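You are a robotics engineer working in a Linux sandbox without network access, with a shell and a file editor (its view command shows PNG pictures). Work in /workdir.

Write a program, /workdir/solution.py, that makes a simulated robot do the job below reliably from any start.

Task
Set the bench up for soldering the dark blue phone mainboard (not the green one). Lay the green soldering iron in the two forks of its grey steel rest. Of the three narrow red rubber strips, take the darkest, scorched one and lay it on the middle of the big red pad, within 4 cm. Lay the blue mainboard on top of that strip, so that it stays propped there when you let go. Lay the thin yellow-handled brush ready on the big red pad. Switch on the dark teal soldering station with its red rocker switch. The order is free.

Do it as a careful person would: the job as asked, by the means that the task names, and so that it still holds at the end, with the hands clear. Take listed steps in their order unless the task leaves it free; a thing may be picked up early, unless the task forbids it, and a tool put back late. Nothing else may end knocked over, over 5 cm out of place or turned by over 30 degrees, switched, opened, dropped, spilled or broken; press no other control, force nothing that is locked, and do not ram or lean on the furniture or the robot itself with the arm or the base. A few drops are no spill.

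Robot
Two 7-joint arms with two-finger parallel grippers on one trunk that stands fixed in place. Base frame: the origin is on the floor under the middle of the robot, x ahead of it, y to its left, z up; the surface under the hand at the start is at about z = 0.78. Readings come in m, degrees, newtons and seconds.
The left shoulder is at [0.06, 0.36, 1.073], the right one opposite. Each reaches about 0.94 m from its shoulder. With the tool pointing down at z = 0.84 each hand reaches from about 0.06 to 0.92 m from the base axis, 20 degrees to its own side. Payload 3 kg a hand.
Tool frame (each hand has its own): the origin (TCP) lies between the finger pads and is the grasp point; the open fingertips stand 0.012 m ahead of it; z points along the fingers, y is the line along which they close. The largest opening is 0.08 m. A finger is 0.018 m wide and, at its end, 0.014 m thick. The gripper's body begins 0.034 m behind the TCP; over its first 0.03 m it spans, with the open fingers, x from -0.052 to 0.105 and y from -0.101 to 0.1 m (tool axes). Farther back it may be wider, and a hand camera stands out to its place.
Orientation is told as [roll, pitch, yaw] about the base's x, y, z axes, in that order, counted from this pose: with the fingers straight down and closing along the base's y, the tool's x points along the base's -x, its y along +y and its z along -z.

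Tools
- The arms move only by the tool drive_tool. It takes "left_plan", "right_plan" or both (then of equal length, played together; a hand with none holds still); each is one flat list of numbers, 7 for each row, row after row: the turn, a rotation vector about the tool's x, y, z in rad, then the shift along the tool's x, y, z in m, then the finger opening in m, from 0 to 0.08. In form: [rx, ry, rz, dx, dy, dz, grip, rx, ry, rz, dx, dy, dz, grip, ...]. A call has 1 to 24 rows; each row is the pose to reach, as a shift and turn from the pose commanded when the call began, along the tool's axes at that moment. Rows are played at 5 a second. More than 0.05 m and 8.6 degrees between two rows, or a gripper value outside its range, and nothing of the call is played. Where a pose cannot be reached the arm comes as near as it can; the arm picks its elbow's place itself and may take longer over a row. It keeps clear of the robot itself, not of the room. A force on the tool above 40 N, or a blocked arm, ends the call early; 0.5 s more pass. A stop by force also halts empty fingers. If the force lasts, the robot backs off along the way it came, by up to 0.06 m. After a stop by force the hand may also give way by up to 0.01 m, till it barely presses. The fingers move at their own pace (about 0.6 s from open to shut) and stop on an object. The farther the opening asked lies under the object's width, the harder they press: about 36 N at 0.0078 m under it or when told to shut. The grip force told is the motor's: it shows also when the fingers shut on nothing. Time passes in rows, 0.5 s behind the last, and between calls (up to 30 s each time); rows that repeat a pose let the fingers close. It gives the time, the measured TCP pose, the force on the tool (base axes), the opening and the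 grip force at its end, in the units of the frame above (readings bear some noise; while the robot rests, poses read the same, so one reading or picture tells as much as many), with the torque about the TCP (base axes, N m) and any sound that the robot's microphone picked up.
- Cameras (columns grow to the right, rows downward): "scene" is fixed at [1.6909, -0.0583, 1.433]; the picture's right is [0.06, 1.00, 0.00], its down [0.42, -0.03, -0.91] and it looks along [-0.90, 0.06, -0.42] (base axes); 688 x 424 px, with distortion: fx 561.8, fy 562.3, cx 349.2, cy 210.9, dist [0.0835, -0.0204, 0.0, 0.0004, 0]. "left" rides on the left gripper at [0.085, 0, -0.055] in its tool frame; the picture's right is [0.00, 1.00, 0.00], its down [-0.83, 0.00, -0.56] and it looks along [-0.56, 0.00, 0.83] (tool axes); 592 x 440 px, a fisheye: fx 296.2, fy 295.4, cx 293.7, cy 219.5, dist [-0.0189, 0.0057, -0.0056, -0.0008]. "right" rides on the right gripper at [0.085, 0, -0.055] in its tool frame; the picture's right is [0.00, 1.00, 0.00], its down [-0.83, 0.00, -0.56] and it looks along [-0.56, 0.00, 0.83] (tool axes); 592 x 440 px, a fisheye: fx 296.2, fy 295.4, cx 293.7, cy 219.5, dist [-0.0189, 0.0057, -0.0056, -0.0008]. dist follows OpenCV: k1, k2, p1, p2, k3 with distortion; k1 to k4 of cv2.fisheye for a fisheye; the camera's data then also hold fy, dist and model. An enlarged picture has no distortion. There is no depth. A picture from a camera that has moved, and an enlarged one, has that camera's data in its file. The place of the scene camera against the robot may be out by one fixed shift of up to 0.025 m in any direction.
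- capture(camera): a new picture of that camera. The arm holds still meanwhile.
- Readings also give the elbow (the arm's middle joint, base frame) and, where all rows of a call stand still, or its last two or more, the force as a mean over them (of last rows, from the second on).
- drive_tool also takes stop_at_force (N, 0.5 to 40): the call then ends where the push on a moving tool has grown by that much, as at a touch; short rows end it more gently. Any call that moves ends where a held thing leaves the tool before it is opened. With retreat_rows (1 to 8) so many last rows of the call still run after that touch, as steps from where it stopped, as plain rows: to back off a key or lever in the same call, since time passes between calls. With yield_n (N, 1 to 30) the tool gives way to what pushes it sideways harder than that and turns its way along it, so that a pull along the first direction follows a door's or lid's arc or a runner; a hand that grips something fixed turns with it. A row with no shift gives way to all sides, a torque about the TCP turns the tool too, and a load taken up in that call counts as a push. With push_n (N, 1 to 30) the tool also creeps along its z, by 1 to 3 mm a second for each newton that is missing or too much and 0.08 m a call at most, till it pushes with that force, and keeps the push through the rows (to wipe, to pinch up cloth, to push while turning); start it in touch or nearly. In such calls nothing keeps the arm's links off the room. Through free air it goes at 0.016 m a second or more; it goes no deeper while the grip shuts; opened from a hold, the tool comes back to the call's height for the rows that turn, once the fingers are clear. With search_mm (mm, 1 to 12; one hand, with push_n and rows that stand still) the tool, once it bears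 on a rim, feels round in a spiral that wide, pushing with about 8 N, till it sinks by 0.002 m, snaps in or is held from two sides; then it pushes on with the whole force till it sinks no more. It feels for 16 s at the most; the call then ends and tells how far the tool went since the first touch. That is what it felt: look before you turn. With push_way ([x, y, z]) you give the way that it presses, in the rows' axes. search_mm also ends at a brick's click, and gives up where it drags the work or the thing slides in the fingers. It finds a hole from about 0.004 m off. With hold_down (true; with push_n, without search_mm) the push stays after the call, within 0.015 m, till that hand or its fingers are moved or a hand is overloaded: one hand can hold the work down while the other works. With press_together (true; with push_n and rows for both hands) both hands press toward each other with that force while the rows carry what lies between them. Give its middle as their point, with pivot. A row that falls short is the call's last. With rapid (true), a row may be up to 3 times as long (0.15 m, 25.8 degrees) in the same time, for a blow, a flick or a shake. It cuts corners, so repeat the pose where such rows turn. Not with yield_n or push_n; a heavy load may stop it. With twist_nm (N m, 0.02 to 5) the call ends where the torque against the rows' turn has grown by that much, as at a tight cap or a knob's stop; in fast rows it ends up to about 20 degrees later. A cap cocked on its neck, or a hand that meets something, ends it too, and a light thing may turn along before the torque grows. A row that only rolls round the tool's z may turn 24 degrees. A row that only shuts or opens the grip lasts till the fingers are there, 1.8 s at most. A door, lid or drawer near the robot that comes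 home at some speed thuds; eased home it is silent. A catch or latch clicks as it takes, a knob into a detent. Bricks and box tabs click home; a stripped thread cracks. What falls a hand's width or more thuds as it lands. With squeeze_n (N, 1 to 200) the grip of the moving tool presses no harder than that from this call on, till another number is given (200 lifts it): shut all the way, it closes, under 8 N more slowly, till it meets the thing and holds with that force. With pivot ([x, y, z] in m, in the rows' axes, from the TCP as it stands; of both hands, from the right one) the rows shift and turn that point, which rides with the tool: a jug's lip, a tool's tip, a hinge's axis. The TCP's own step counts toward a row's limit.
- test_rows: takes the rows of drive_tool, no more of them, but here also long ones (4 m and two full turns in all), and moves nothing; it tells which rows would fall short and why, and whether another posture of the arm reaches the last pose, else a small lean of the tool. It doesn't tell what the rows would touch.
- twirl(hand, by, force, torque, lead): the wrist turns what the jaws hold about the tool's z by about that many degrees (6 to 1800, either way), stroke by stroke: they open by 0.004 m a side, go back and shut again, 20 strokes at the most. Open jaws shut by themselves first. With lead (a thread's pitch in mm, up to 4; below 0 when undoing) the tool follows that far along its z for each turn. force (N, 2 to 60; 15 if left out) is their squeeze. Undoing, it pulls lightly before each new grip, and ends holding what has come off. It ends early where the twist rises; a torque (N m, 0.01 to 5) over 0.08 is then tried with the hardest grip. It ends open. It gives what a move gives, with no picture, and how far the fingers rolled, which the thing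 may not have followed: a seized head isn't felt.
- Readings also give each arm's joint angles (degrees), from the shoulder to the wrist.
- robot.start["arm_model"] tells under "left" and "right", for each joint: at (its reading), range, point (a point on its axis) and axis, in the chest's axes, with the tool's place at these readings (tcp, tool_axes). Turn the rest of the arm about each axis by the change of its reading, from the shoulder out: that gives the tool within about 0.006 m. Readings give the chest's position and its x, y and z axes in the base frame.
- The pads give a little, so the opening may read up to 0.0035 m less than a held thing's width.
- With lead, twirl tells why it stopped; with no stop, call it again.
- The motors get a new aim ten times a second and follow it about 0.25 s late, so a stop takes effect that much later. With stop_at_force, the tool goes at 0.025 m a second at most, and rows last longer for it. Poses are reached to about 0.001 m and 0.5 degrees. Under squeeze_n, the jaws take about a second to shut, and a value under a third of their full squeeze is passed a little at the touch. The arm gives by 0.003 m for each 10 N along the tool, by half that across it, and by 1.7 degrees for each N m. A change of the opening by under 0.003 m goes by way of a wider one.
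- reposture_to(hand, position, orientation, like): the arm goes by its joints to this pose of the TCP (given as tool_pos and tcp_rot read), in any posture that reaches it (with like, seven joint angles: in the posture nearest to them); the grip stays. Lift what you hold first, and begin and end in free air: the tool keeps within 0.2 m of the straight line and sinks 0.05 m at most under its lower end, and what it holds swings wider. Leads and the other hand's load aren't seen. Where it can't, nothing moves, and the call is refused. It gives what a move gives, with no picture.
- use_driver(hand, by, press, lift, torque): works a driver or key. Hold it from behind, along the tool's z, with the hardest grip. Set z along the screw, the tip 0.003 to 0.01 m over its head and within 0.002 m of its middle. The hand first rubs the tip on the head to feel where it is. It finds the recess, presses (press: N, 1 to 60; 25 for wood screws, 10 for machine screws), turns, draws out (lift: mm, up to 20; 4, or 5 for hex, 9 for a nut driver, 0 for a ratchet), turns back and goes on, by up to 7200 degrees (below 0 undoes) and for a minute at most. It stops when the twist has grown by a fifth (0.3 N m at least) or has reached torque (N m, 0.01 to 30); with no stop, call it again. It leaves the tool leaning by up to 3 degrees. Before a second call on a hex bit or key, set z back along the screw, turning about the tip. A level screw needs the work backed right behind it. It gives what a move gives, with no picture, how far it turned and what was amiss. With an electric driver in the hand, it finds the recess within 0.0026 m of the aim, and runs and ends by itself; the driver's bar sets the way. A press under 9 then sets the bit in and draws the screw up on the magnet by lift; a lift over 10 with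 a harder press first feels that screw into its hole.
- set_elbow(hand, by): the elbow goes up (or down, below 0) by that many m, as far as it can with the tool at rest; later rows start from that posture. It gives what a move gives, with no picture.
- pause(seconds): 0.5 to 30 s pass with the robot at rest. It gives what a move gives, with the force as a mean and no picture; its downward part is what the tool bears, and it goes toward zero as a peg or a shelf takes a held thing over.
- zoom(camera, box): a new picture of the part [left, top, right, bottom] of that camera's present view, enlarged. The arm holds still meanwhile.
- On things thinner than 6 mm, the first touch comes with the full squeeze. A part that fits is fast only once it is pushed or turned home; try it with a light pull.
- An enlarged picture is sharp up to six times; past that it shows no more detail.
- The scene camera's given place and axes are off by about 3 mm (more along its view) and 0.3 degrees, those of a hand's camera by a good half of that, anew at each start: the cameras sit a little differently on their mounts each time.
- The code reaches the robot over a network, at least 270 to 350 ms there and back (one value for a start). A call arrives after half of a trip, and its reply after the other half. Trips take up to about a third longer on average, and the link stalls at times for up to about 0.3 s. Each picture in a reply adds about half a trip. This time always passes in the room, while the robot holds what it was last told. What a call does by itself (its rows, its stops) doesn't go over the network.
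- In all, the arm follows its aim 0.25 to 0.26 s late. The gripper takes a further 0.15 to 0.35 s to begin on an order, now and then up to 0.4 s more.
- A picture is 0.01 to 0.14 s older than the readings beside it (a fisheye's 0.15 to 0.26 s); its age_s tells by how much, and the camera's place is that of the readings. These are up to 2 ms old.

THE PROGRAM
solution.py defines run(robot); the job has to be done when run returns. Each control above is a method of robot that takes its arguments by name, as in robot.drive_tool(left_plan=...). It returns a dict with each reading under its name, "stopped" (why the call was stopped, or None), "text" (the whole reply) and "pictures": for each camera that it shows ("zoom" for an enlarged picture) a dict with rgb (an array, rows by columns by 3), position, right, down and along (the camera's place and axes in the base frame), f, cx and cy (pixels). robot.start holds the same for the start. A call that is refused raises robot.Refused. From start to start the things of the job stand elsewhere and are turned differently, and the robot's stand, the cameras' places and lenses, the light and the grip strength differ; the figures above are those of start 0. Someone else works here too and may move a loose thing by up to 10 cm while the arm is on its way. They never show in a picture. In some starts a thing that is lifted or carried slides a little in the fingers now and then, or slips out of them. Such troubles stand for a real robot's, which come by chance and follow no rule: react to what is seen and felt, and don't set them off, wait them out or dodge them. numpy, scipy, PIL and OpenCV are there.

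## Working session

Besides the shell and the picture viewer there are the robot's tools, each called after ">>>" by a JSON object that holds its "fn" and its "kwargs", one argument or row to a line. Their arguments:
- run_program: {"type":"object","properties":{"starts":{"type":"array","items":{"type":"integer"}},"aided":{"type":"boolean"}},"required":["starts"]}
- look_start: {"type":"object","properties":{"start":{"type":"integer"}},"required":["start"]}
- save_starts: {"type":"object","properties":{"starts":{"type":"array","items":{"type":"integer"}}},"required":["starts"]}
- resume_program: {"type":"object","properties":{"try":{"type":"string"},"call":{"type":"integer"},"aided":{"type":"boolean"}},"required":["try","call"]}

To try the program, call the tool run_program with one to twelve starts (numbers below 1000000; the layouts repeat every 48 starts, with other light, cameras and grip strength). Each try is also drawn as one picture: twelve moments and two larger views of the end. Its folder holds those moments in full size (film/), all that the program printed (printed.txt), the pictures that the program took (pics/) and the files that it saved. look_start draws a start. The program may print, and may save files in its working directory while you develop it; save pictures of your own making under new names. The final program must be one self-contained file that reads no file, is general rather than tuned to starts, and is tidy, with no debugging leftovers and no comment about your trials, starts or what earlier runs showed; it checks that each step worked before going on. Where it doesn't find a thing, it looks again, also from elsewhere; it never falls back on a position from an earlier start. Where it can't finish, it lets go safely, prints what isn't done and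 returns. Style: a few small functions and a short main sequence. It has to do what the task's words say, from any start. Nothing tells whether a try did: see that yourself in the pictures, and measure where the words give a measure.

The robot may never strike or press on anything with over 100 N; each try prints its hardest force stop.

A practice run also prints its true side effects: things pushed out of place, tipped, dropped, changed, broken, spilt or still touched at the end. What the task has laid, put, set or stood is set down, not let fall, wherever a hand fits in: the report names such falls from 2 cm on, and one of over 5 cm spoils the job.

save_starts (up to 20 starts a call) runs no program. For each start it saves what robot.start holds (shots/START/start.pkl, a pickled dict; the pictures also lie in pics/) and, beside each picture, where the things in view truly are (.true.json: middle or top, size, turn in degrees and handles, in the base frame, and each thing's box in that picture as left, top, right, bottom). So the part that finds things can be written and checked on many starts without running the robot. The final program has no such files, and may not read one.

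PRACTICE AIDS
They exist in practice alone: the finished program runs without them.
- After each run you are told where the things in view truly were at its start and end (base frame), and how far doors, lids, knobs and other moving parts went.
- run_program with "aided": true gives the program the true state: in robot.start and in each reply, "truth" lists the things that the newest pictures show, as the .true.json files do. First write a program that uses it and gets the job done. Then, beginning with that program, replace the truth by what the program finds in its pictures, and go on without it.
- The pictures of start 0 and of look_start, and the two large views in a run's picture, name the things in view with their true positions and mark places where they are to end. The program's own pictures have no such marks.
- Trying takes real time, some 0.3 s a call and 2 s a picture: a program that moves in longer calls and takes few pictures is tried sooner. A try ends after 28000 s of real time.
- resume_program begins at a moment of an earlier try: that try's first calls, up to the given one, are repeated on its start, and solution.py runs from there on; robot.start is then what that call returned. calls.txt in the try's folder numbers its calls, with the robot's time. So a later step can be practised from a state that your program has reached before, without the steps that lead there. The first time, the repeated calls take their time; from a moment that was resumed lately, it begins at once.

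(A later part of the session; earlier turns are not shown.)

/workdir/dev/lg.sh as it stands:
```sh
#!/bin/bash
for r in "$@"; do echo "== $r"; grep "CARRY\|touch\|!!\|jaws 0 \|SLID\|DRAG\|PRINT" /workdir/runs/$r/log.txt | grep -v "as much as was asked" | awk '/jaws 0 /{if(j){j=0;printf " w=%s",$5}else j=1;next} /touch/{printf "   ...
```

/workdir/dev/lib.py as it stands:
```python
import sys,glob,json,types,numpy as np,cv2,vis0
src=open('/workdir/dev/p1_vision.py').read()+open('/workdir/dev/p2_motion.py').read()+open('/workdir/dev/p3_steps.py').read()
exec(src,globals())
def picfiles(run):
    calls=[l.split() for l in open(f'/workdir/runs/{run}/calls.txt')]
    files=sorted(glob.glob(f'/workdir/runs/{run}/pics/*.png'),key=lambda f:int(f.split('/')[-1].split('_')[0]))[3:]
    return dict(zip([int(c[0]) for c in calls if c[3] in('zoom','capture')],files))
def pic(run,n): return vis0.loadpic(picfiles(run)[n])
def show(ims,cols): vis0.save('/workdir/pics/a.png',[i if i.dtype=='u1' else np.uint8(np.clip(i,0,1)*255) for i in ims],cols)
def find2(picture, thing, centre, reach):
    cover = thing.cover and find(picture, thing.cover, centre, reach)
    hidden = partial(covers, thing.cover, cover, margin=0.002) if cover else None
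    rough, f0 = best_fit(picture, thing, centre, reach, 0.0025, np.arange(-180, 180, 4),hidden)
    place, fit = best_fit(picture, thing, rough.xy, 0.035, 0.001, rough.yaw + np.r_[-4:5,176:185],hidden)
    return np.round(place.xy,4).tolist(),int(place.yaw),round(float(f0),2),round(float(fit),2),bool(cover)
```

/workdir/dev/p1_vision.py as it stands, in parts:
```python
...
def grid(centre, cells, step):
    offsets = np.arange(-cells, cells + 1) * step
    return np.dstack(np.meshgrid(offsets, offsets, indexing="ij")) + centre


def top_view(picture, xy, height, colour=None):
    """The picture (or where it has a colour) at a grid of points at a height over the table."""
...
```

```bash
cd /workdir/dev && bash lg.sh 029_start73 029_start62 029_start71 029_start68 029_start75 029_start72 | cut -c1-190; python t38.py 028 029 | cut -c1-330
```

```text
== 029_start73
 75.6 #30 CARRY left soldering iron 4.82 ((0.0, 0.0), 0,0.012, 0.011) [0.32, -0.06, 0.8, -102.0, 0.0] [0.348, -0.205, 0.816, -91.0, 0.0] t[0.6,-0.5,0.1] w=0.0108 t[-0.9,-0.8,0.7]
 123.5 #50 CARRY left blue mainboard 1.71 ((0.003, 0.0), 0,0.0437, 0.011) [0.333, 0.081, 0.8, -169.0, 0.0] [0.332, -0.048, 0.8, -172.0, 0.0] t[0.4,-0.3,0.2] w=0.0422
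 144.9 #56 !! [0.3316, 0.0011, 0.8211] [0.1, -0.1, -170.4] 0.0221 stopped in row 7 (left hand): the held thing left the tool; the commanded pose is now the measured one N
 144.9 #56 PRINT strip_on_pad: stopped in row 7 (left hand): the held thing left the tool; the commanded pose is now the measured one
 164.4 #65 CARRY left blue mainboard 1.63 ((0.003, 0.0), 0,0.0437, 0.011) [0.331, 0.064, 0.8, -168.0, 0.0] [0.332, -0.044, 0.8, -162.0, 0.0] t[0.2,-1.2,0.3] w=0.0419 t[-0.6,0.2,0.5]
 224.9 #87 SLID [0.3587, 0.1462]
 239.6 #93 CARRY left scorched strip 3.04 ((0.012, 0.0), 0,0.027, 0.014) [0.349, 0.149, 0.8, -181.0, 0.0] [0.359, 0.042, 0.804, -162.0, 0.0] t[-0.5,-0.2,0.2] w=0.0253 t[0.2,-1.2,1.9]
 273.7 #107 CARRY left blue mainboard 1.92 ((0.015, 0.0), 0,0.0437, 0.011) [0.323, -0.048, 0.8, -161.0, 0.0] [0.357, 0.041, 0.808, -161.0, 0.0] t[1.2,-0.8,0.2] w=0.0415 t[0.3,0.1,0.8]
 341.6 #135 CARRY left yellow brush 8.34 ((0.036, 0.0), 0, 0, -15, 0.024, 0.0055, 0.011) [0.847, 0.441, 0.792, -91.0, 0.0] [0.34, 0.114, 0.8, -182.0, 0.0] t[0.5,-0.5,0.3] w=0.0048 t[0.2,-0.6
 452.8 #168 PRINT The bench is set up.

== 029_start62
 73.1 #30 CARRY left soldering iron 14.36 ((0.0, 0.0), 0,0.012, 0.011) [0.369, -0.058, 0.8, -101.0, 0.0] [0.398, -0.204, 0.816, -91.0, 0.0] t[0.6,0.4,0.3] w=0.011
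 91.5 #37 !! [0.3837, -0.1284, 0.8553] [-0.3, 0.1, -96.4] 0.0 stopped in row 9 (left hand): the held thing left the tool; the commanded pose is now the measured one None
 91.5 #37 PRINT iron_on_rest: stopped in row 9 (left hand): the held thing left the tool; the commanded pose is now the measured one
 104.9 #44 CARRY left soldering iron 14.20 ((0.0, 0.0), 0,0.012, 0.011) [0.375, -0.055, 0.8, -106.0, 0.0] [0.398, -0.205, 0.816, -91.0, 0.0] t[0.5,-0.9,0.3] w=0.0105 t[0.1,-0.7,1.3]
 146.3 #61 CARRY left blue mainboard 1.63 ((0.003, 0.0), 180,0.0437, 0.011) [0.395, 0.105, 0.8, -125.0, 0.0] [0.458, 0.074, 0.8, -72.0, 0.0] t[0.1,-0.5,0.3] w=0.0419 t[0.6,1.1,1.2]
 203.8 #81 SLID [0.4049, 0.1446]
 216.3 #87 CARRY left scorched strip 3.24 ((-0.008, 0.0), 0,0.027, 0.014) [0.398, 0.148, 0.8, -3.0, 0.0] [0.393, 0.031, 0.804, -82.0, 0.0] t[-0.9,-0.6,0.2] w=0.0255 t[-0.2,0.1,1.5]
 251.8 #101 CARRY left blue mainboard 1.60 ((0.012, 0.0), 180,0.0437, 0.011) [0.456, 0.083, 0.8, -72.0, 0.0] [0.391, 0.036, 0.808, -81.0, 0.0] t[0.2,-0.9,0.3] w=0.0421 t[-0.2,0.6,1.0]
 308.8 #126 CARRY left yellow brush 1.95 ((-0.012, 0.0), 180,0.0074, 0.011) [0.692, 0.25, 0.792, -90.0, 0.0] [0.436, 0.097, 0.8, -12.0, 0.0] t[-0.1,-0.7,0.4] w=0.0062 t[-0.1,0.0,0.2] t[0.3,-
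 417.2 #168 PRINT The bench is set up.

== 029_start71
 75.7 #30 CARRY left soldering iron 6.88 ((0.015, 0.0), 0,0.012, 0.011) [0.263, -0.075, 0.8, -102.0, 0.0] [0.295, -0.22, 0.816, -91.0, 0.0] t[0.8,-0.2,0.1] w=0.0105
 94.7 #37 !! [0.282, -0.1633, 0.8445] [-0.5, 0.4, -95.0] 0.0 stopped in row 9 (left hand): the held thing left the tool; the commanded pose is now the measured one None 
 94.7 #37 PRINT iron_on_rest: stopped in row 9 (left hand): the held thing left the tool; the commanded pose is now the measured one
 109.0 #44 CARRY left soldering iron 2.20 ((0.015, 0.0), 0,0.012, 0.011) [0.264, -0.106, 0.8, -100.0, 0.0] [0.295, -0.22, 0.816, -91.0, 0.0] t[-0.2,-0.2,-4.8] w=0.0103 t[-0.1,0.1,-3.3]
 159.7 #65 CARRY left blue mainboard 1.54 ((0.006, 0.0), 180,0.0437, 0.011) [0.282, 0.102, 0.8, -169.0, 0.0] [0.354, 0.074, 0.8, -72.0, 0.0] t[-0.7,-0.5,0.1] w=0.0422 t[0.0,0.4,0.2]
 218.4 #86 SLID [0.3055, 0.1445]
 258.1 #102 CARRY right scorched strip 2.88 ((0.008, 0.0), 180,0.027, 0.014) [0.298, 0.149, 0.8, -1.0, 0.0] [0.293, 0.002, 0.804, 98.0, 0.0] t[-0.1,1.6,0.3] w=0.0254 t[-0.6,0.0,1.3]
 295.9 #116 CARRY right blue mainboard 1.53 ((0.015, 0.0), 0,0.0437, 0.011) [0.35, 0.086, 0.8, 109.0, 0.0] [0.287, 0.025, 0.808, 99.0, 0.0] t[-0.1,-0.5,0.1] w=0.0421 t[-0.2,-0.0,0.5]
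 369.6 #146 CARRY left yellow brush 2.91 ((-0.03, 0.0), 0, 20, 0, 0.0, 0.0066, 0.003) [0.593, 0.331, 0.794, -88.0, 20.0] [0.353, 0.103, 0.802, -172.0, 20.0] t[0.0,0.1,0.4] w=0.0051 t[-0.1,-0
 464.4 #178 PRINT The bench is set up.

== 029_start68
 73.4 #30 CARRY left soldering iron 4.75 ((0.02, 0.0), 0,0.012, 0.011) [0.314, -0.13, 0.8, -102.0, 0.0] [0.347, -0.275, 0.816, -91.0, 0.0] t[2.6,1.9,0.2] w=0.0107 t[2.0,-0.6,0.6]
 121.1 #50 CARRY left blue mainboard 1.40 ((0.003, 0.0), 0,0.0437, 0.011) [0.336, 0.043, 0.8, -169.0, 0.0] [0.407, 0.016, 0.8, -132.0, 0.0] t[-1.6,0.4,0.4] w=0.0422
 139.6 #56 !! [0.3957, 0.0194, 0.8187] [-0.8, 0.0, -137.1] 0.0189 stopped in row 7 (left hand): the held thing left the tool; the commanded pose is now the measured one N
 139.6 #56 PRINT strip_on_pad: stopped in row 7 (left hand): the held thing left the tool; the commanded pose is now the measured one
 158.2 #65 CARRY left blue mainboard 1.42 ((0.009, 0.0), 0,0.0437, 0.011) [0.346, 0.034, 0.8, -159.0, 0.0] [0.403, 0.012, 0.8, -132.0, 0.0] t[-0.8,-1.3,0.3] w=0.0418 t[-0.2,-0.3,1.2]
 214.6 #85 SLID [0.3598, 0.0942]
 227.2 #91 CARRY left scorched strip 3.59 ((0.012, 0.0), 180,0.027, 0.014) [0.351, 0.098, 0.8, 1.0, 0.0] [0.342, -0.02, 0.804, -82.0, 0.0] t[1.2,-0.0,0.2] w=0.0252 t[0.4,-1.0,1.6]
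 261.5 #105 CARRY left blue mainboard 1.86 ((0.015, 0.0), 180,0.0437, 0.011) [0.402, 0.005, 0.8, 49.0, 0.0] [0.342, -0.015, 0.808, -82.0, 0.0] t[-0.1,-1.1,0.3] w=0.0417 t[-0.4,0.1,1.0]
 325.4 #132 CARRY left yellow brush 3.13 ((-0.012, 0.0), 0,0.0074, 0.003) [0.646, 0.263, 0.792, -88.0, 0.0] [0.387, 0.05, 0.8, -172.0, 0.0] t[-1.0,-0.6,0.4] w=0.0069 t[0.3,-0.0,0.3] t[1.0,0.
 458.3 #180 PRINT The bench is set up.

== 029_start75
 74.7 #30 CARRY left soldering iron 2.65 ((0.02, 0.0), 0,0.012, 0.011) [0.314, -0.129, 0.8, -101.0, 0.0] [0.346, -0.274, 0.816, -91.0, 0.0] t[2.5,-0.1,0.3] w=0.0105 t[-0.4,-0.6,0.7]
 124.3 #50 CARRY left blue mainboard 2.20 ((0.003, 0.0), 180,0.0437, 0.011) [0.324, 0.057, 0.8, -101.0, 0.0] [0.334, -0.103, 0.8, -12.0, 0.0] t[1.3,-1.2,0.3] w=0.0412 t[0.8,-0.1,1.3]
 183.5 #72 SLID [0.3567, 0.0966]
 196.9 #78 CARRY left scorched strip 2.31 ((0.008, 0.0), 0,0.027, 0.014) [0.349, 0.1, 0.8, -180.0, 0.0] [0.346, -0.014, 0.804, -152.0, 0.0] t[-0.8,-0.3,0.1] w=0.0254 t[0.0,-0.3,1.4]
 229.9 #92 CARRY left blue mainboard 2.50 ((0.012, 0.0), 0,0.0437, 0.011) [0.326, -0.102, 0.8, -191.0, 0.0] [0.342, -0.013, 0.808, -151.0, 0.0] t[-0.9,0.0,0.4] w=0.0419
 248.8 #98 !! [0.3368, -0.0389, 0.8275] [0.2, 0.0, -162.4] 0.0185 stopped in row 7 (left hand): the held thing left the tool; the commanded pose is now the measured one N
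 248.8 #98 PRINT board_on_strip: stopped in row 7 (left hand): the held thing left the tool; the commanded pose is now the measured one
 261.7 #105 CARRY left blue mainboard 1.97 ((0.009, 0.0), 180,0.0437, 0.011) [0.329, -0.096, 0.8, -11.0, 0.0] [0.342, -0.013, 0.808, 29.0, 0.0] t[0.6,0.2,0.5] w=0.0421
 282.8 #112 !! [0.3421, -0.0132, 0.8275] [-0.1, 0.1, 28.9] 0.0212 stopped in row 11 (left hand): the held thing left the tool; the commanded pose is now the measured one 
 282.8 #112 PRINT board_on_strip: stopped in row 11 (left hand): the held thing left the tool; the commanded pose is now the measured one
 318.7 #129 CARRY left yellow brush 2.67 ((-0.03, 0.0), 0, 12, 0, 0.0, 0.0066, 0.003) [0.643, 0.281, 0.794, -88.0, 12.0] [0.344, 0.064, 0.802, -2.0, 12.0] t[-0.4,0.2,0.3] w=0.0054 t[-0.0,0.3
 443.1 #174 PRINT The bench is set up.

== 029_start72
 72.5 #30 CARRY left soldering iron 7.77 ((0.01, 0.0), 0,0.012, 0.011) [0.314, -0.07, 0.8, -101.0, 0.0] [0.345, -0.215, 0.816, -89.0, 0.0] t[0.4,0.1,0.4] w=0.0104 t[0.4,-0.1,0.3]
 120.2 #50 CARRY left blue mainboard 1.33 ((0.006, 0.0), 0,0.0437, 0.011) [0.325, 0.097, 0.8, -85.0, 0.0] [0.402, 0.065, 0.8, -132.0, 0.0] t[-0.2,-0.2,0.2] w=0.0419 t[-0.5,0.0,1.1]
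 173.8 #70 SLID [0.3556, 0.1446]
 187.1 #76 CARRY left scorched strip 3.14 ((0.008, 0.0), 0,0.027, 0.014) [0.348, 0.149, 0.8, -181.0, 0.0] [0.342, 0.001, 0.804, -82.0, 0.0] t[0.4,-0.5,0.1] w=0.025 t[-0.1,-0.8,1.6]
 221.8 #90 CARRY left blue mainboard 2.27 ((0.015, 0.0), 180,0.0437, 0.011) [0.395, 0.058, 0.8, 49.0, 0.0] [0.336, 0.027, 0.808, -81.0, 0.0] t[-0.4,-0.9,0.3] w=0.042 t[0.2,-0.5,0.5]
 285.3 #117 CARRY left yellow brush 4.58 ((-0.03, 0.0), 0, -12, 0, 0.0, 0.0066, 0.003) [0.642, 0.298, 0.794, -98.0, -12.0] [0.401, 0.105, 0.802, -171.0, -12.0] t[0.3,-0.0,0.4] w=0.0
 307.1 #123 PRINT brush_on_pad: the fingers did not close well on the yellow brush
 342.9 #141 CARRY left yellow brush 2.35 ((0.0, 0.0), 0, -12, 0, 0.0, 0.008, 0.003) [0.655, 0.201, 0.794, -91.0, -12.0] [0.372, 0.099, 0.802, -172.0, -12.0] t[0.4,0.5,0.1] w=0.0067 t[0.1,-0.
 439.9 #176 PRINT The bench is set up.

(0, -9) ok 1 [(0.2, 40.6)] | BAD []
(0, 3) ok 10 [(0.1, 42.3), (0.1, 42.3), (0.1, 42.0), (0.1, 42.2), (0.3, 41.9), (0.3, 41.9)] | BAD [('start68', 0.4, [42.3, 42.2], 'SLIP row7 moved 16'), ('start73', 0.2, [42.1, 42.2], 'SLIP row7 moved 17')]
(0, 6) ok 7 [(0.3, 41.8), (0.4, 41.8), (0.2, 42.0), (0.2, 41.6), (0.2, 42.0), (0.1, 42.2)] | BAD []
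(0, 9) ok 2 [(0.3, 41.8), (0.4, 42.2)] | BAD [('start75', 0.5, [42.5, 42.1], 'SLIP row11 moved 81')]
(0, 12) ok 6 [(0.2, 42.0), (0.4, 42.2), (0.4, 41.9), (0.4, 41.5), (0.3, 42.1), (-0.1, 42.2)] | BAD [('tart109', 0.4, [42.2, 42.0], 'SLIP row7 moved 1'), ('start75', 0.4, [42.5, 41.9], 'SLIP row7 moved 6')]
(0, 15) ok 7 [(0.3, 42.1), (0.5, 42.1), (0.3, 42.2), (0.3, 41.7), (0.1, 42.1), (0.3, 42.0)] | BAD []
(0, 18) ok 1 [(0.3, 41.8)] | BAD []
(90, 0) ok 3 [(0.5, 61.0), (0.5, 60.9), (0.2, 61.2)] | BAD [('tart102', 0.3, [62.0, 55.9], 'SLIP row2 moved 79'), ('start49', 0.2, [0.0, 0.0], ' the fingers did not close wel')]
(90, 3) ok 2 [(0.5, 61.0), (0.4, 60.6)] | BAD []
```

```bash
cd /workdir/dev && cat t30.py; grep "fit .*zoom" ../runs/029_start73/log.txt | awk '{print $2}' | uniq | tr '\n' ' '
```

```text
from lib import *
run=sys.argv[1]; c=np.array(eval(sys.argv[2])); pf=picfiles(run); ims=[]
for n in map(int,sys.argv[3:]):
    n=min(k for k in pf if k>=n); v,s=top_view(pic(run,n),grid(c,150,0.0008),0.008)
    v=np.uint8(np.clip(v*s[...,None],0,1)*255)[::-1,::-1].copy()
    cv2.putText(v,str(n),(5,20),0,0.7,(255,255,0),2); ims.append(v)
show(ims,4)
#21 #23 #26 #28 #30 #44 #46 #48 #50 #61 #63 #65 #78 #80 #82 #89 #91 #93 #107 #120 #123 #135 #151 #153 #155 #162 #164 #166 #168 
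```

```bash
cd /workdir/dev && cat > t49.py <<'E'
from lib import *
run=sys.argv[1]; c=np.array(eval(sys.argv[2])); pf=picfiles(run); ims=[]
for n in map(int,sys.argv[3:]):
    n=min(k for k in pf if k>=n); v,s=top_view(pic(run,n),grid(c,200,0.00045),0.010)
    v=np.uint8(np.clip(v*s[...,None],0,1)*255).copy()
    cv2.putText(v,str(n),(5,20),0,0.7,(255,255,0),2); ims.append(v)
show(ims,4)
E
python t49.py 029_start73 0.40,-0.04 26 48 61 78 89 107 120 153
```

```text
(no output)
```

View /workdir/pics/a.png

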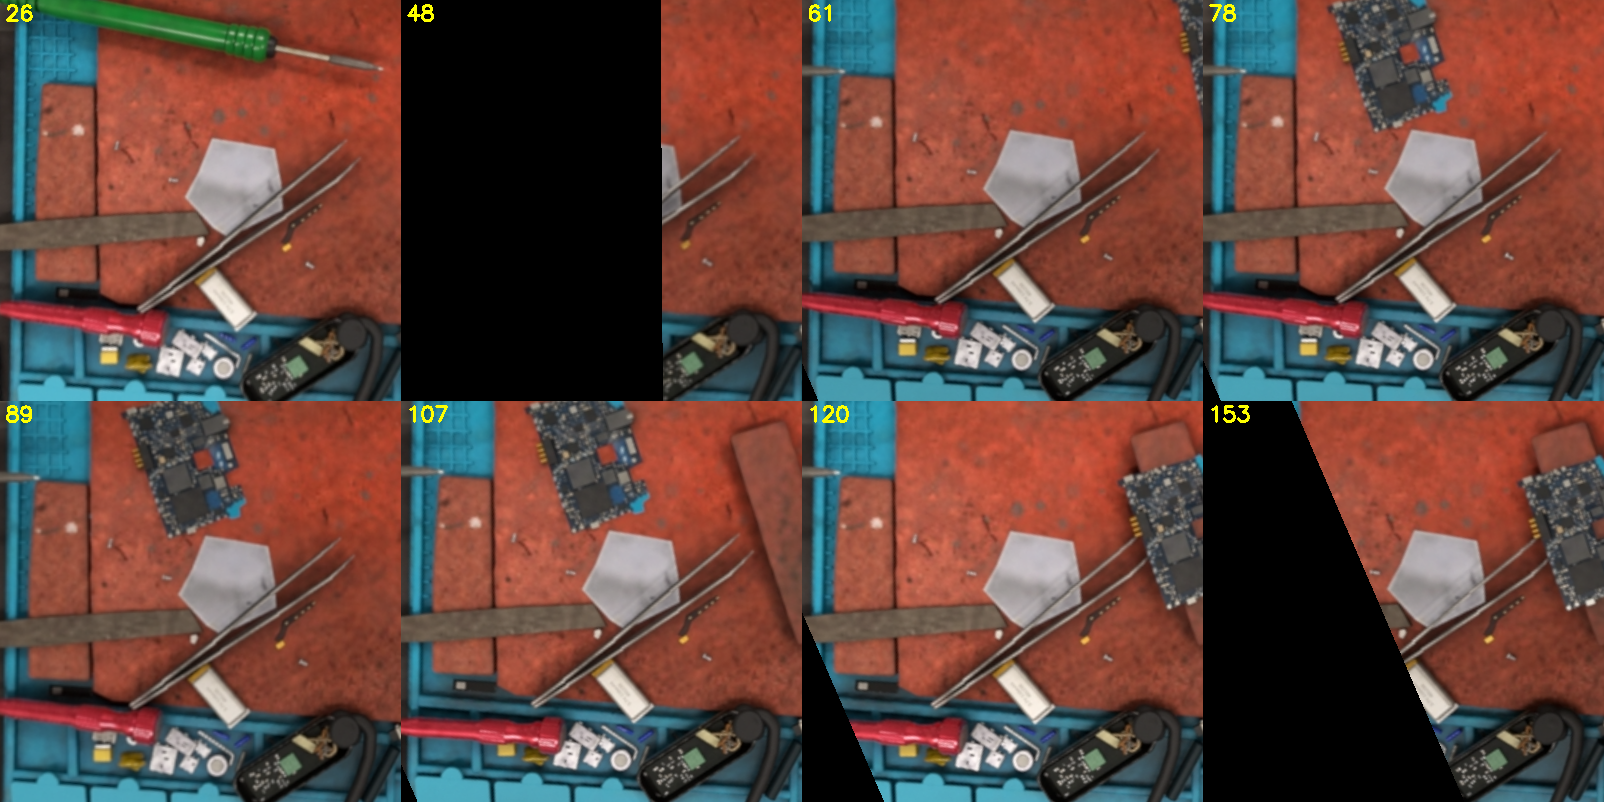

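```bash
cd /workdir && wc -l dev/p*.py && cat dev/p1_vision.py
```

```text
  300 dev/p1_old.py
  310 dev/p1_vision.py
  234 dev/p2_motion.py
  451 dev/p3_steps.py
   61 dev/p9_debug.py
 1356 total
"""Set the bench up for soldering the blue mainboard.

Things are found by fitting their outlines to top views from the hand cameras. Each is picked up by
the arm that reaches it best, set down by touch, and checked in a new picture.
Lengths are in metres and angles in degrees, in the base frame unless said otherwise.
"""
from collections import namedtuple
from functools import lru_cache, partial
from itertools import product

import cv2
import numpy as np
from scipy import ndimage
from scipy.spatial.transform import Rotation

TABLE = 0.78

Place = namedtuple("Place", "xy yaw")
Cue = namedtuple("Cue", "height outline colour", defaults=[None])  # no colour: edges count
Thing = namedtuple("Thing", "name cues cover good", defaults=[None, 0.5])  # the cover may lie on it
Fit = namedtuple("Fit", "quality place")


class Setback(Exception):
    """A move did not go as planned."""


class Impasse(Setback):
    """Trying again will not help."""


# ---------------------------------------------------------------- what the things look like

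def box(length, width, x=0.0, y=0.0):
    return np.array([[-1, -1], [1, -1], [1, 1], [-1, 1]]) * [length / 2, width / 2] + [x, y]


def polygon(*millimetres):
    return np.reshape(millimetres, (-1, 2)) / 1000


def rod(*millimetres):
    """Outline of a round thing, from pairs of a position along it and the radius there."""
    side = polygon(*millimetres)
    return np.vstack([side, side[::-1] * [1, -1]])


def tint(hues, saturations, values=(0.12, 1)):
    def mask(rgb):
        hue, saturation, value = cv2.split(cv2.cvtColor(rgb, cv2.COLOR_RGB2HSV))
        return (((hue - hues[0]) % 360 <= hues[1] - hues[0])
                & (saturations[0] <= saturation) & (saturation <= saturations[1])
                & (values[0] <= value) & (value <= values[1]))
    return mask


red = tint((-20, 22), (0.25, 1))
yellow = tint((40, 62), (0.4, 1), (0.35, 1))
green = tint((90, 165), (0.4, 1))
cyan = tint((180, 208), (0.4, 1), (0.3, 1))
blue = tint((195, 240), (0.35, 1))
teal = tint((90, 250), (0.02, 0.45), (0.12, 0.6))
grey = tint((0, 360), (0, 0.3), (0, 1))


def navy(rgb):
    return (rgb.max(axis=2) < 0.6) & ~red(rgb) & ~cyan(rgb) & ~green(rgb)


def scorched(rgb):
    """Above zero for rubber that is much darker than the rest in the picture, below for the rest."""
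    rubber = red(rgb)
    glow = cv2.GaussianBlur(rgb[..., 0] - rgb[..., 2], None, 1)
    usual = np.percentile(glow[rubber], 70) if rubber.any() else 1
    return rubber * np.clip((0.8 - glow / usual) / 0.15, -1, 1)


def gleam(rgb):
    """Above zero for grey spots that are lighter than what lies round them."""
    light = np.log(rgb.mean(axis=2) + 0.03)
    return grey(rgb) * np.clip((light - cv2.GaussianBlur(light, None, 10)) / 0.6, 0, 1)


def coloured(height, outline, colour):
    return [Cue(height, outline), Cue(height, outline, colour)]


PAD = Thing("big red pad", coloured(0.008, polygon(
    -112, 84, 0, 80, 105, 72, 111, -73, 0, -78, -113, -82), red))
BOARD = Thing("blue mainboard", coloured(0.010, polygon(
    -30, 21, 31, 20, 29, -16, 24, -21, -9, -20, -10, -13, -17, -13, -17, -18, -26, -18, -30, -13), navy)
    + [Cue(0.010, box(0.004, 0.008, -0.027, -0.013), cyan),
       Cue(0.010, box(0.010, 0.005, 0.023, -0.017), cyan),
       Cue(0.010, box(0.007, 0.005, -0.020, -0.0055), blue),
       Cue(0.010, box(0.007, 0.011, 0.0113, -0.016), grey)])
STRIP = Thing("scorched strip", coloured(0.012, box(0.098, 0.027), scorched), BOARD)
IRON = Thing("soldering iron", coloured(0.017, rod(-51, 7.5, -33, 7.5, -31, 6, 52, 5.5, 76, 3.5), green)
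             + [Cue(0.012, rod(-100, 1.5, -56, 1.5))])
BRUSH = Thing("yellow brush", coloured(0.005, rod(-68, 2.4, 1, 4, 37, 2.7), yellow)
              + [Cue(0.004, rod(38, 2.6, 59, 2.6, 68, 0))])
FORKS = [(-0.04, 0.0), (0.04, 0.0)]
REST = Thing("iron's rest", 2 * [Cue(0.005, box(0.13, 0.05))]
             + [Cue(0.034, box(0.004, 0.004, x, prong), gleam) for x, _ in FORKS for prong in (-0.0205, 0.0205)],
             good=0.54)
SWITCH = Thing("station's switch", coloured(0.048, box(0.083, 0.108, 0.0135, 0.033), teal)
               + coloured(0.053, box(0.020, 0.013), red))


# ---------------------------------------------------------------- seeing

def distance(points, xy):
    return np.linalg.norm(points - xy, axis=-1)


def placed(points, place):
    """Points of a thing's own frame, with the thing lying at the place."""
    cos, sin = np.cos(np.radians(place.yaw)), np.sin(np.radians(place.yaw))
    return np.asarray(points) @ np.array([[cos, sin], [-sin, cos]]) + place.xy


def relative(points, place):
    """Points of the base frame in the frame of a thing lying at the place."""
    return placed(np.asarray(points) - place.xy, Place(0, -place.yaw))


def project(picture, points):
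    """Columns and rows of points in a hand camera's picture, and which of them it shows."""
    rays = np.asarray(points) - picture["position"]
    depth = np.maximum(rays @ picture["along"], 1e-6)
    x, y = rays @ picture["right"] / depth, rays @ picture["down"] / depth
    slope = np.maximum(np.hypot(x, y), 1e-9)
    shown = (y < 0.23) & (slope < 1.5)  # above the fingers and inside the lens
    if picture.get("model") == "fisheye":
        angle = np.arctan(slope)
        scale = angle * np.polyval([*picture["dist"][::-1], 1], angle ** 2) / slope
        x, y = x * scale, y * scale
    column = picture["cx"] + x * picture["f"]
    row = picture["cy"] + y * picture.get("fy", picture["f"])
    rows, columns = picture["rgb"].shape[:2]
    shown &= (column >= 0) & (column <= columns - 1) & (row >= 0) & (row <= rows - 1)
    return np.float32(column), np.float32(row), shown


def grid(centre, cells, step):
    offsets = np.arange(-cells, cells + 1) * step
    return np.dstack(np.meshgrid(offsets, offsets, indexing="ij")) + centre


def top_view(picture, xy, height, colour=None):
    """The picture (or where it has a colour) at a grid of points at a height over the table."""
    column, row, shown = project(picture, np.dstack([xy, np.full(xy.shape[:2], TABLE + height)]))
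    image = np.float32(picture["rgb"]) / 255
    if colour:
        image = np.float32(colour(cv2.GaussianBlur(image, None, 0.6)))
    stride = np.median(np.hypot(np.diff(column), np.diff(row)))
    image = cv2.GaussianBlur(image, None, np.clip(0.35 * stride, 0.3, 3))
    return cv2.remap(image, column, row, cv2.INTER_LINEAR, borderMode=cv2.BORDER_REPLICATE), shown


def evidence(picture, xy, cue):
    """Per grid point: the cue's colour, or else the direction of the edge as a doubled angle."""
    view, shown = top_view(picture, xy, cue.height, cue.colour)
    if cue.colour:
        return view * shown
    logs, tensor = np.log(view + 0.03), 0
    for plane in (logs.mean(axis=2), logs[..., 0] - logs[..., 2]):
        dx, dy = np.gradient(plane)
        tensor = tensor + np.dstack([dx * dx - dy * dy, 2 * dx * dy, dx * dx + dy * dy])
    tensor = cv2.GaussianBlur(tensor, None, 1)
    return np.float32(tensor[..., :2] / (tensor[..., 2:] + 0.04 ** 2) * shown[..., None])


def area(outline, cells, step):
    """Mask of an outline on a grid round the origin."""
    corners = np.int32((outline[:, ::-1] / step + cells) * 16)
    return cv2.fillPoly(np.zeros((2 * cells + 1,) * 2, np.float32), [corners], 1, shift=4)


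def stencil(cue, yaw, cells, step):
    """Weights on the evidence: colour inside the outline and not round it, or edges along it."""
    outline = placed(cue.outline, Place(0, yaw))
    if cue.colour:
        inside = area(outline, cells, step)
        rim = cv2.dilate(inside, np.ones((7, 7))) - inside
        return inside / inside.sum() - 0.4 * rim / rim.sum()
    sides = np.roll(outline, -1, axis=0) - outline
    counts = np.int32(np.hypot(*sides.T) / step * 2) + 1
    spots = np.repeat(sides / counts[:, None], counts, axis=0).cumsum(axis=0) + outline[0]
    angles = np.repeat(2 * np.arctan2(sides[:, 1], sides[:, 0]), counts)
    weights = np.zeros((2 * cells + 1, 2 * cells + 1, 2), np.float32)
    np.add.at(weights, tuple(np.int32(np.rint(spots / step) + cells).T),
              -np.c_[np.cos(angles), np.sin(angles)] / len(spots))
    return weights


def cue_fits(picture, cue, centre, cells, step, yaws, hidden):
    """How well the cue fits at each yaw and grid point, judged by the part of it that is not hidden."""
    size = int(np.hypot(*cue.outline.T).max() / step) + 5
    xy = grid(centre, cells + size, step)
    image = np.atleast_3d(evidence(picture, xy, cue))
    stencils = [np.atleast_3d(stencil(cue, yaw, size, step)) for yaw in yaws]
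    seen = np.ones(xy.shape[:2], np.float32) if hidden is None else np.float32(~hidden(xy))
    fits = np.array([cv2.matchTemplate(image * seen[..., None], weights, cv2.TM_CCORR) for weights in stencils])
    if hidden is not None:
        parts = (np.linalg.norm(weights, axis=2) for weights in stencils)
        fits /= np.clip([cv2.matchTemplate(seen, part / part.sum(), cv2.TM_CCORR) for part in parts], 0.4, 1)
    return fits.clip(0.01)


def best_fits(picture, thing, centre, reach, step, yaws, hidden):
    """The few places within reach of the centre where all cues of the thing fit, the best first."""
    cells, fits = int(reach / step), 1
    for cue in thing.cues:
        fits = fits * cue_fits(picture, cue, centre, cells, step, yaws, hidden)
    xy, best = grid(centre, cells, step), fits.max(axis=0) ** (1 / len(thing.cues))
    peaks = np.argwhere((best == ndimage.maximum_filter(best, 25)) & (best > 0.7 * best.max()))
    peaks = peaks[np.argsort(-best[tuple(peaks.T)])[:8]]
    return [Fit(best[i, j], Place(xy[i, j], yaws[fits[:, i, j].argmax()])) for i, j in peaks]


def find(picture, thing, centre, reach, good=None):
    """Where the picture shows the thing within reach of the centre, or None."""
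    cover = thing.cover and find(picture, thing.cover, centre, reach)
    hidden = partial(covers, thing.cover, cover, margin=0.002) if cover else None
    rough = best_fits(picture, thing, centre, reach, 0.0025, np.arange(-180, 180, 4), hidden)
    fine = [best_fits(picture, thing, near.xy, 0.035, 0.001, near.yaw + np.r_[-4:5, 176:185], hidden)[0]
            for _, near in rough]
    quality, place = max(fine, key=lambda fit: fit.quality)
    return place if quality > (good or thing.good) else None


def covers(thing, place, xy, margin=0.0):
    """Which of the points lie within the length and width of the thing at the place, if it has one."""
    if place is None:
        return np.zeros(np.shape(xy)[:-1], bool)
    outline, points = np.vstack([cue.outline for cue in thing.cues]), relative(xy, place)
    return np.all((points + margin >= outline.min(axis=0)) & (points - margin <= outline.max(axis=0)), -1)


class Ground:
    """Which points of a millimetre grid are taken, and how much room there is round the others."""

    def __init__(self, xy, taken):
        self.xy, self.taken = xy, taken
        self.room = np.float32(ndimage.distance_transform_edt(~taken)) / 1000

    def plus(self, thing, place, margin=0.0):
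        return Ground(self.xy, self.taken | covers(thing, place, self.xy, margin))

    def minus(self, thing, place, margin=0.003):
        return Ground(self.xy, self.taken & ~covers(thing, place, self.xy, margin))

    def on(self, thing, place, margin=-0.004):
        return Ground(self.xy, self.taken | ~covers(thing, place, self.xy, margin))

    def room_at(self, points):
        cells = np.int32((points - self.xy[0, 0]) * 1000 + 0.5).clip(0, len(self.xy) - 1)
        return self.room[cells[..., 0], cells[..., 1]]

    def crowding(self, points):
        """A cost for each footprint (its points along the last axis but one): 0 free, 2 touching, 8 covered."""
        room = self.room_at(points)
        least = room.min(axis=-1)
        return 1.5 * (1 - least / 0.005).clip(0) ** 2 + 0.5 * np.exp(-least / 0.012) + 6 * (room == 0).mean(axis=-1)

    def overlap(self, points):
        """A cost for each footprint that grows with how much it would lie on, however thin that is."""
        return 0.25 * (self.room_at(points) < 0.0025).sum(axis=-1)


def outlined(view):
    """What has a long sharp outline, as things do and stains and shadows do not."""
    logs = np.log(view + 0.03)
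    sharp = abs(cv2.GaussianBlur(logs, None, 0.7) - cv2.GaussianBlur(logs, None, 1.8)).max(axis=2) > 0.06
    parts, _ = ndimage.label(ndimage.binary_closing(sharp, np.ones((3, 3))))
    things = ndimage.binary_fill_holes((parts > 0) & (np.bincount(parts.ravel())[parts] > 90))
    return ndimage.binary_erosion(things, iterations=2)


def ground_in(picture, pad):
    """The ground that a close picture shows: all is taken that is not bare pad, mat or table."""
    xy = grid(picture["position"][:2], 200, 0.001)
    rubber, mat = (top_view(picture, xy, 0.007, colour)[0] > 0.6 for colour in (red, cyan))
    table = ~outlined(top_view(picture, xy, 0.005)[0])
    near = covers(PAD, pad, xy, 0.08)
    outline = cv2.findNonZero(cv2.erode(np.uint8((rubber | mat) & near), np.ones((5, 5))))
    on_mat = np.zeros(near.shape, np.uint8)
    if outline is not None:
        cv2.fillConvexPoly(on_mat, cv2.convexHull(outline), 1)
    inside, rim = covers(PAD, pad, xy, -0.008), covers(PAD, pad, xy, 0.002)
    level = mat & covers(PAD, pad, xy, (0.2, 0))  # farther out the mat has ribs
    seamless = cv2.morphologyEx(np.uint8(rubber & rim | level), cv2.MORPH_CLOSE, np.ones((5, 5))) > 0
    return Ground(xy, ~np.select([inside, on_mat > 0, near], [rubber, seamless, True], table))


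def stereo(first, second, step=0.00125):
    """Points above the table, from two wide pictures taken a little apart at one height."""
    baseline = (second["position"] - first["position"])[:2]
    length = np.linalg.norm(baseline)
    frame = Place(first["position"][:2], np.degrees(np.arctan2(*baseline[::-1])) - 90)
    xy = placed(grid(0, 480, step), frame)
    (left, shown), (right, _) = top_view(first, xy, 0), top_view(second, xy, 0)
    matcher = cv2.StereoSGBM_create(-int(length / step), 112, 5, 600, 3600, 1, 0, 15, 150, 1)
    shift = matcher.compute(np.uint8(left * 255), np.uint8(right * 255)) / 16 * step
    patches, _ = ndimage.label(shown & (ndimage.morphological_gradient(shift, 3) < 3 * step))
    edges = abs(np.gradient(np.log(left.mean(axis=2) + 0.03), axis=1)) > 0.05
    sure = (np.bincount(patches.ravel()) > 200) & (np.bincount(patches.ravel(), edges.ravel()) > 20)
    good = (patches > 0) & sure[patches] & (shift > 0)  # specks and faint grain match falsely
    ground = np.c_[xy[good], np.full(good.sum(), TABLE)]
    return ground + (first["position"] - ground) * (shift[good] / (length + shift[good]))[:, None]
```

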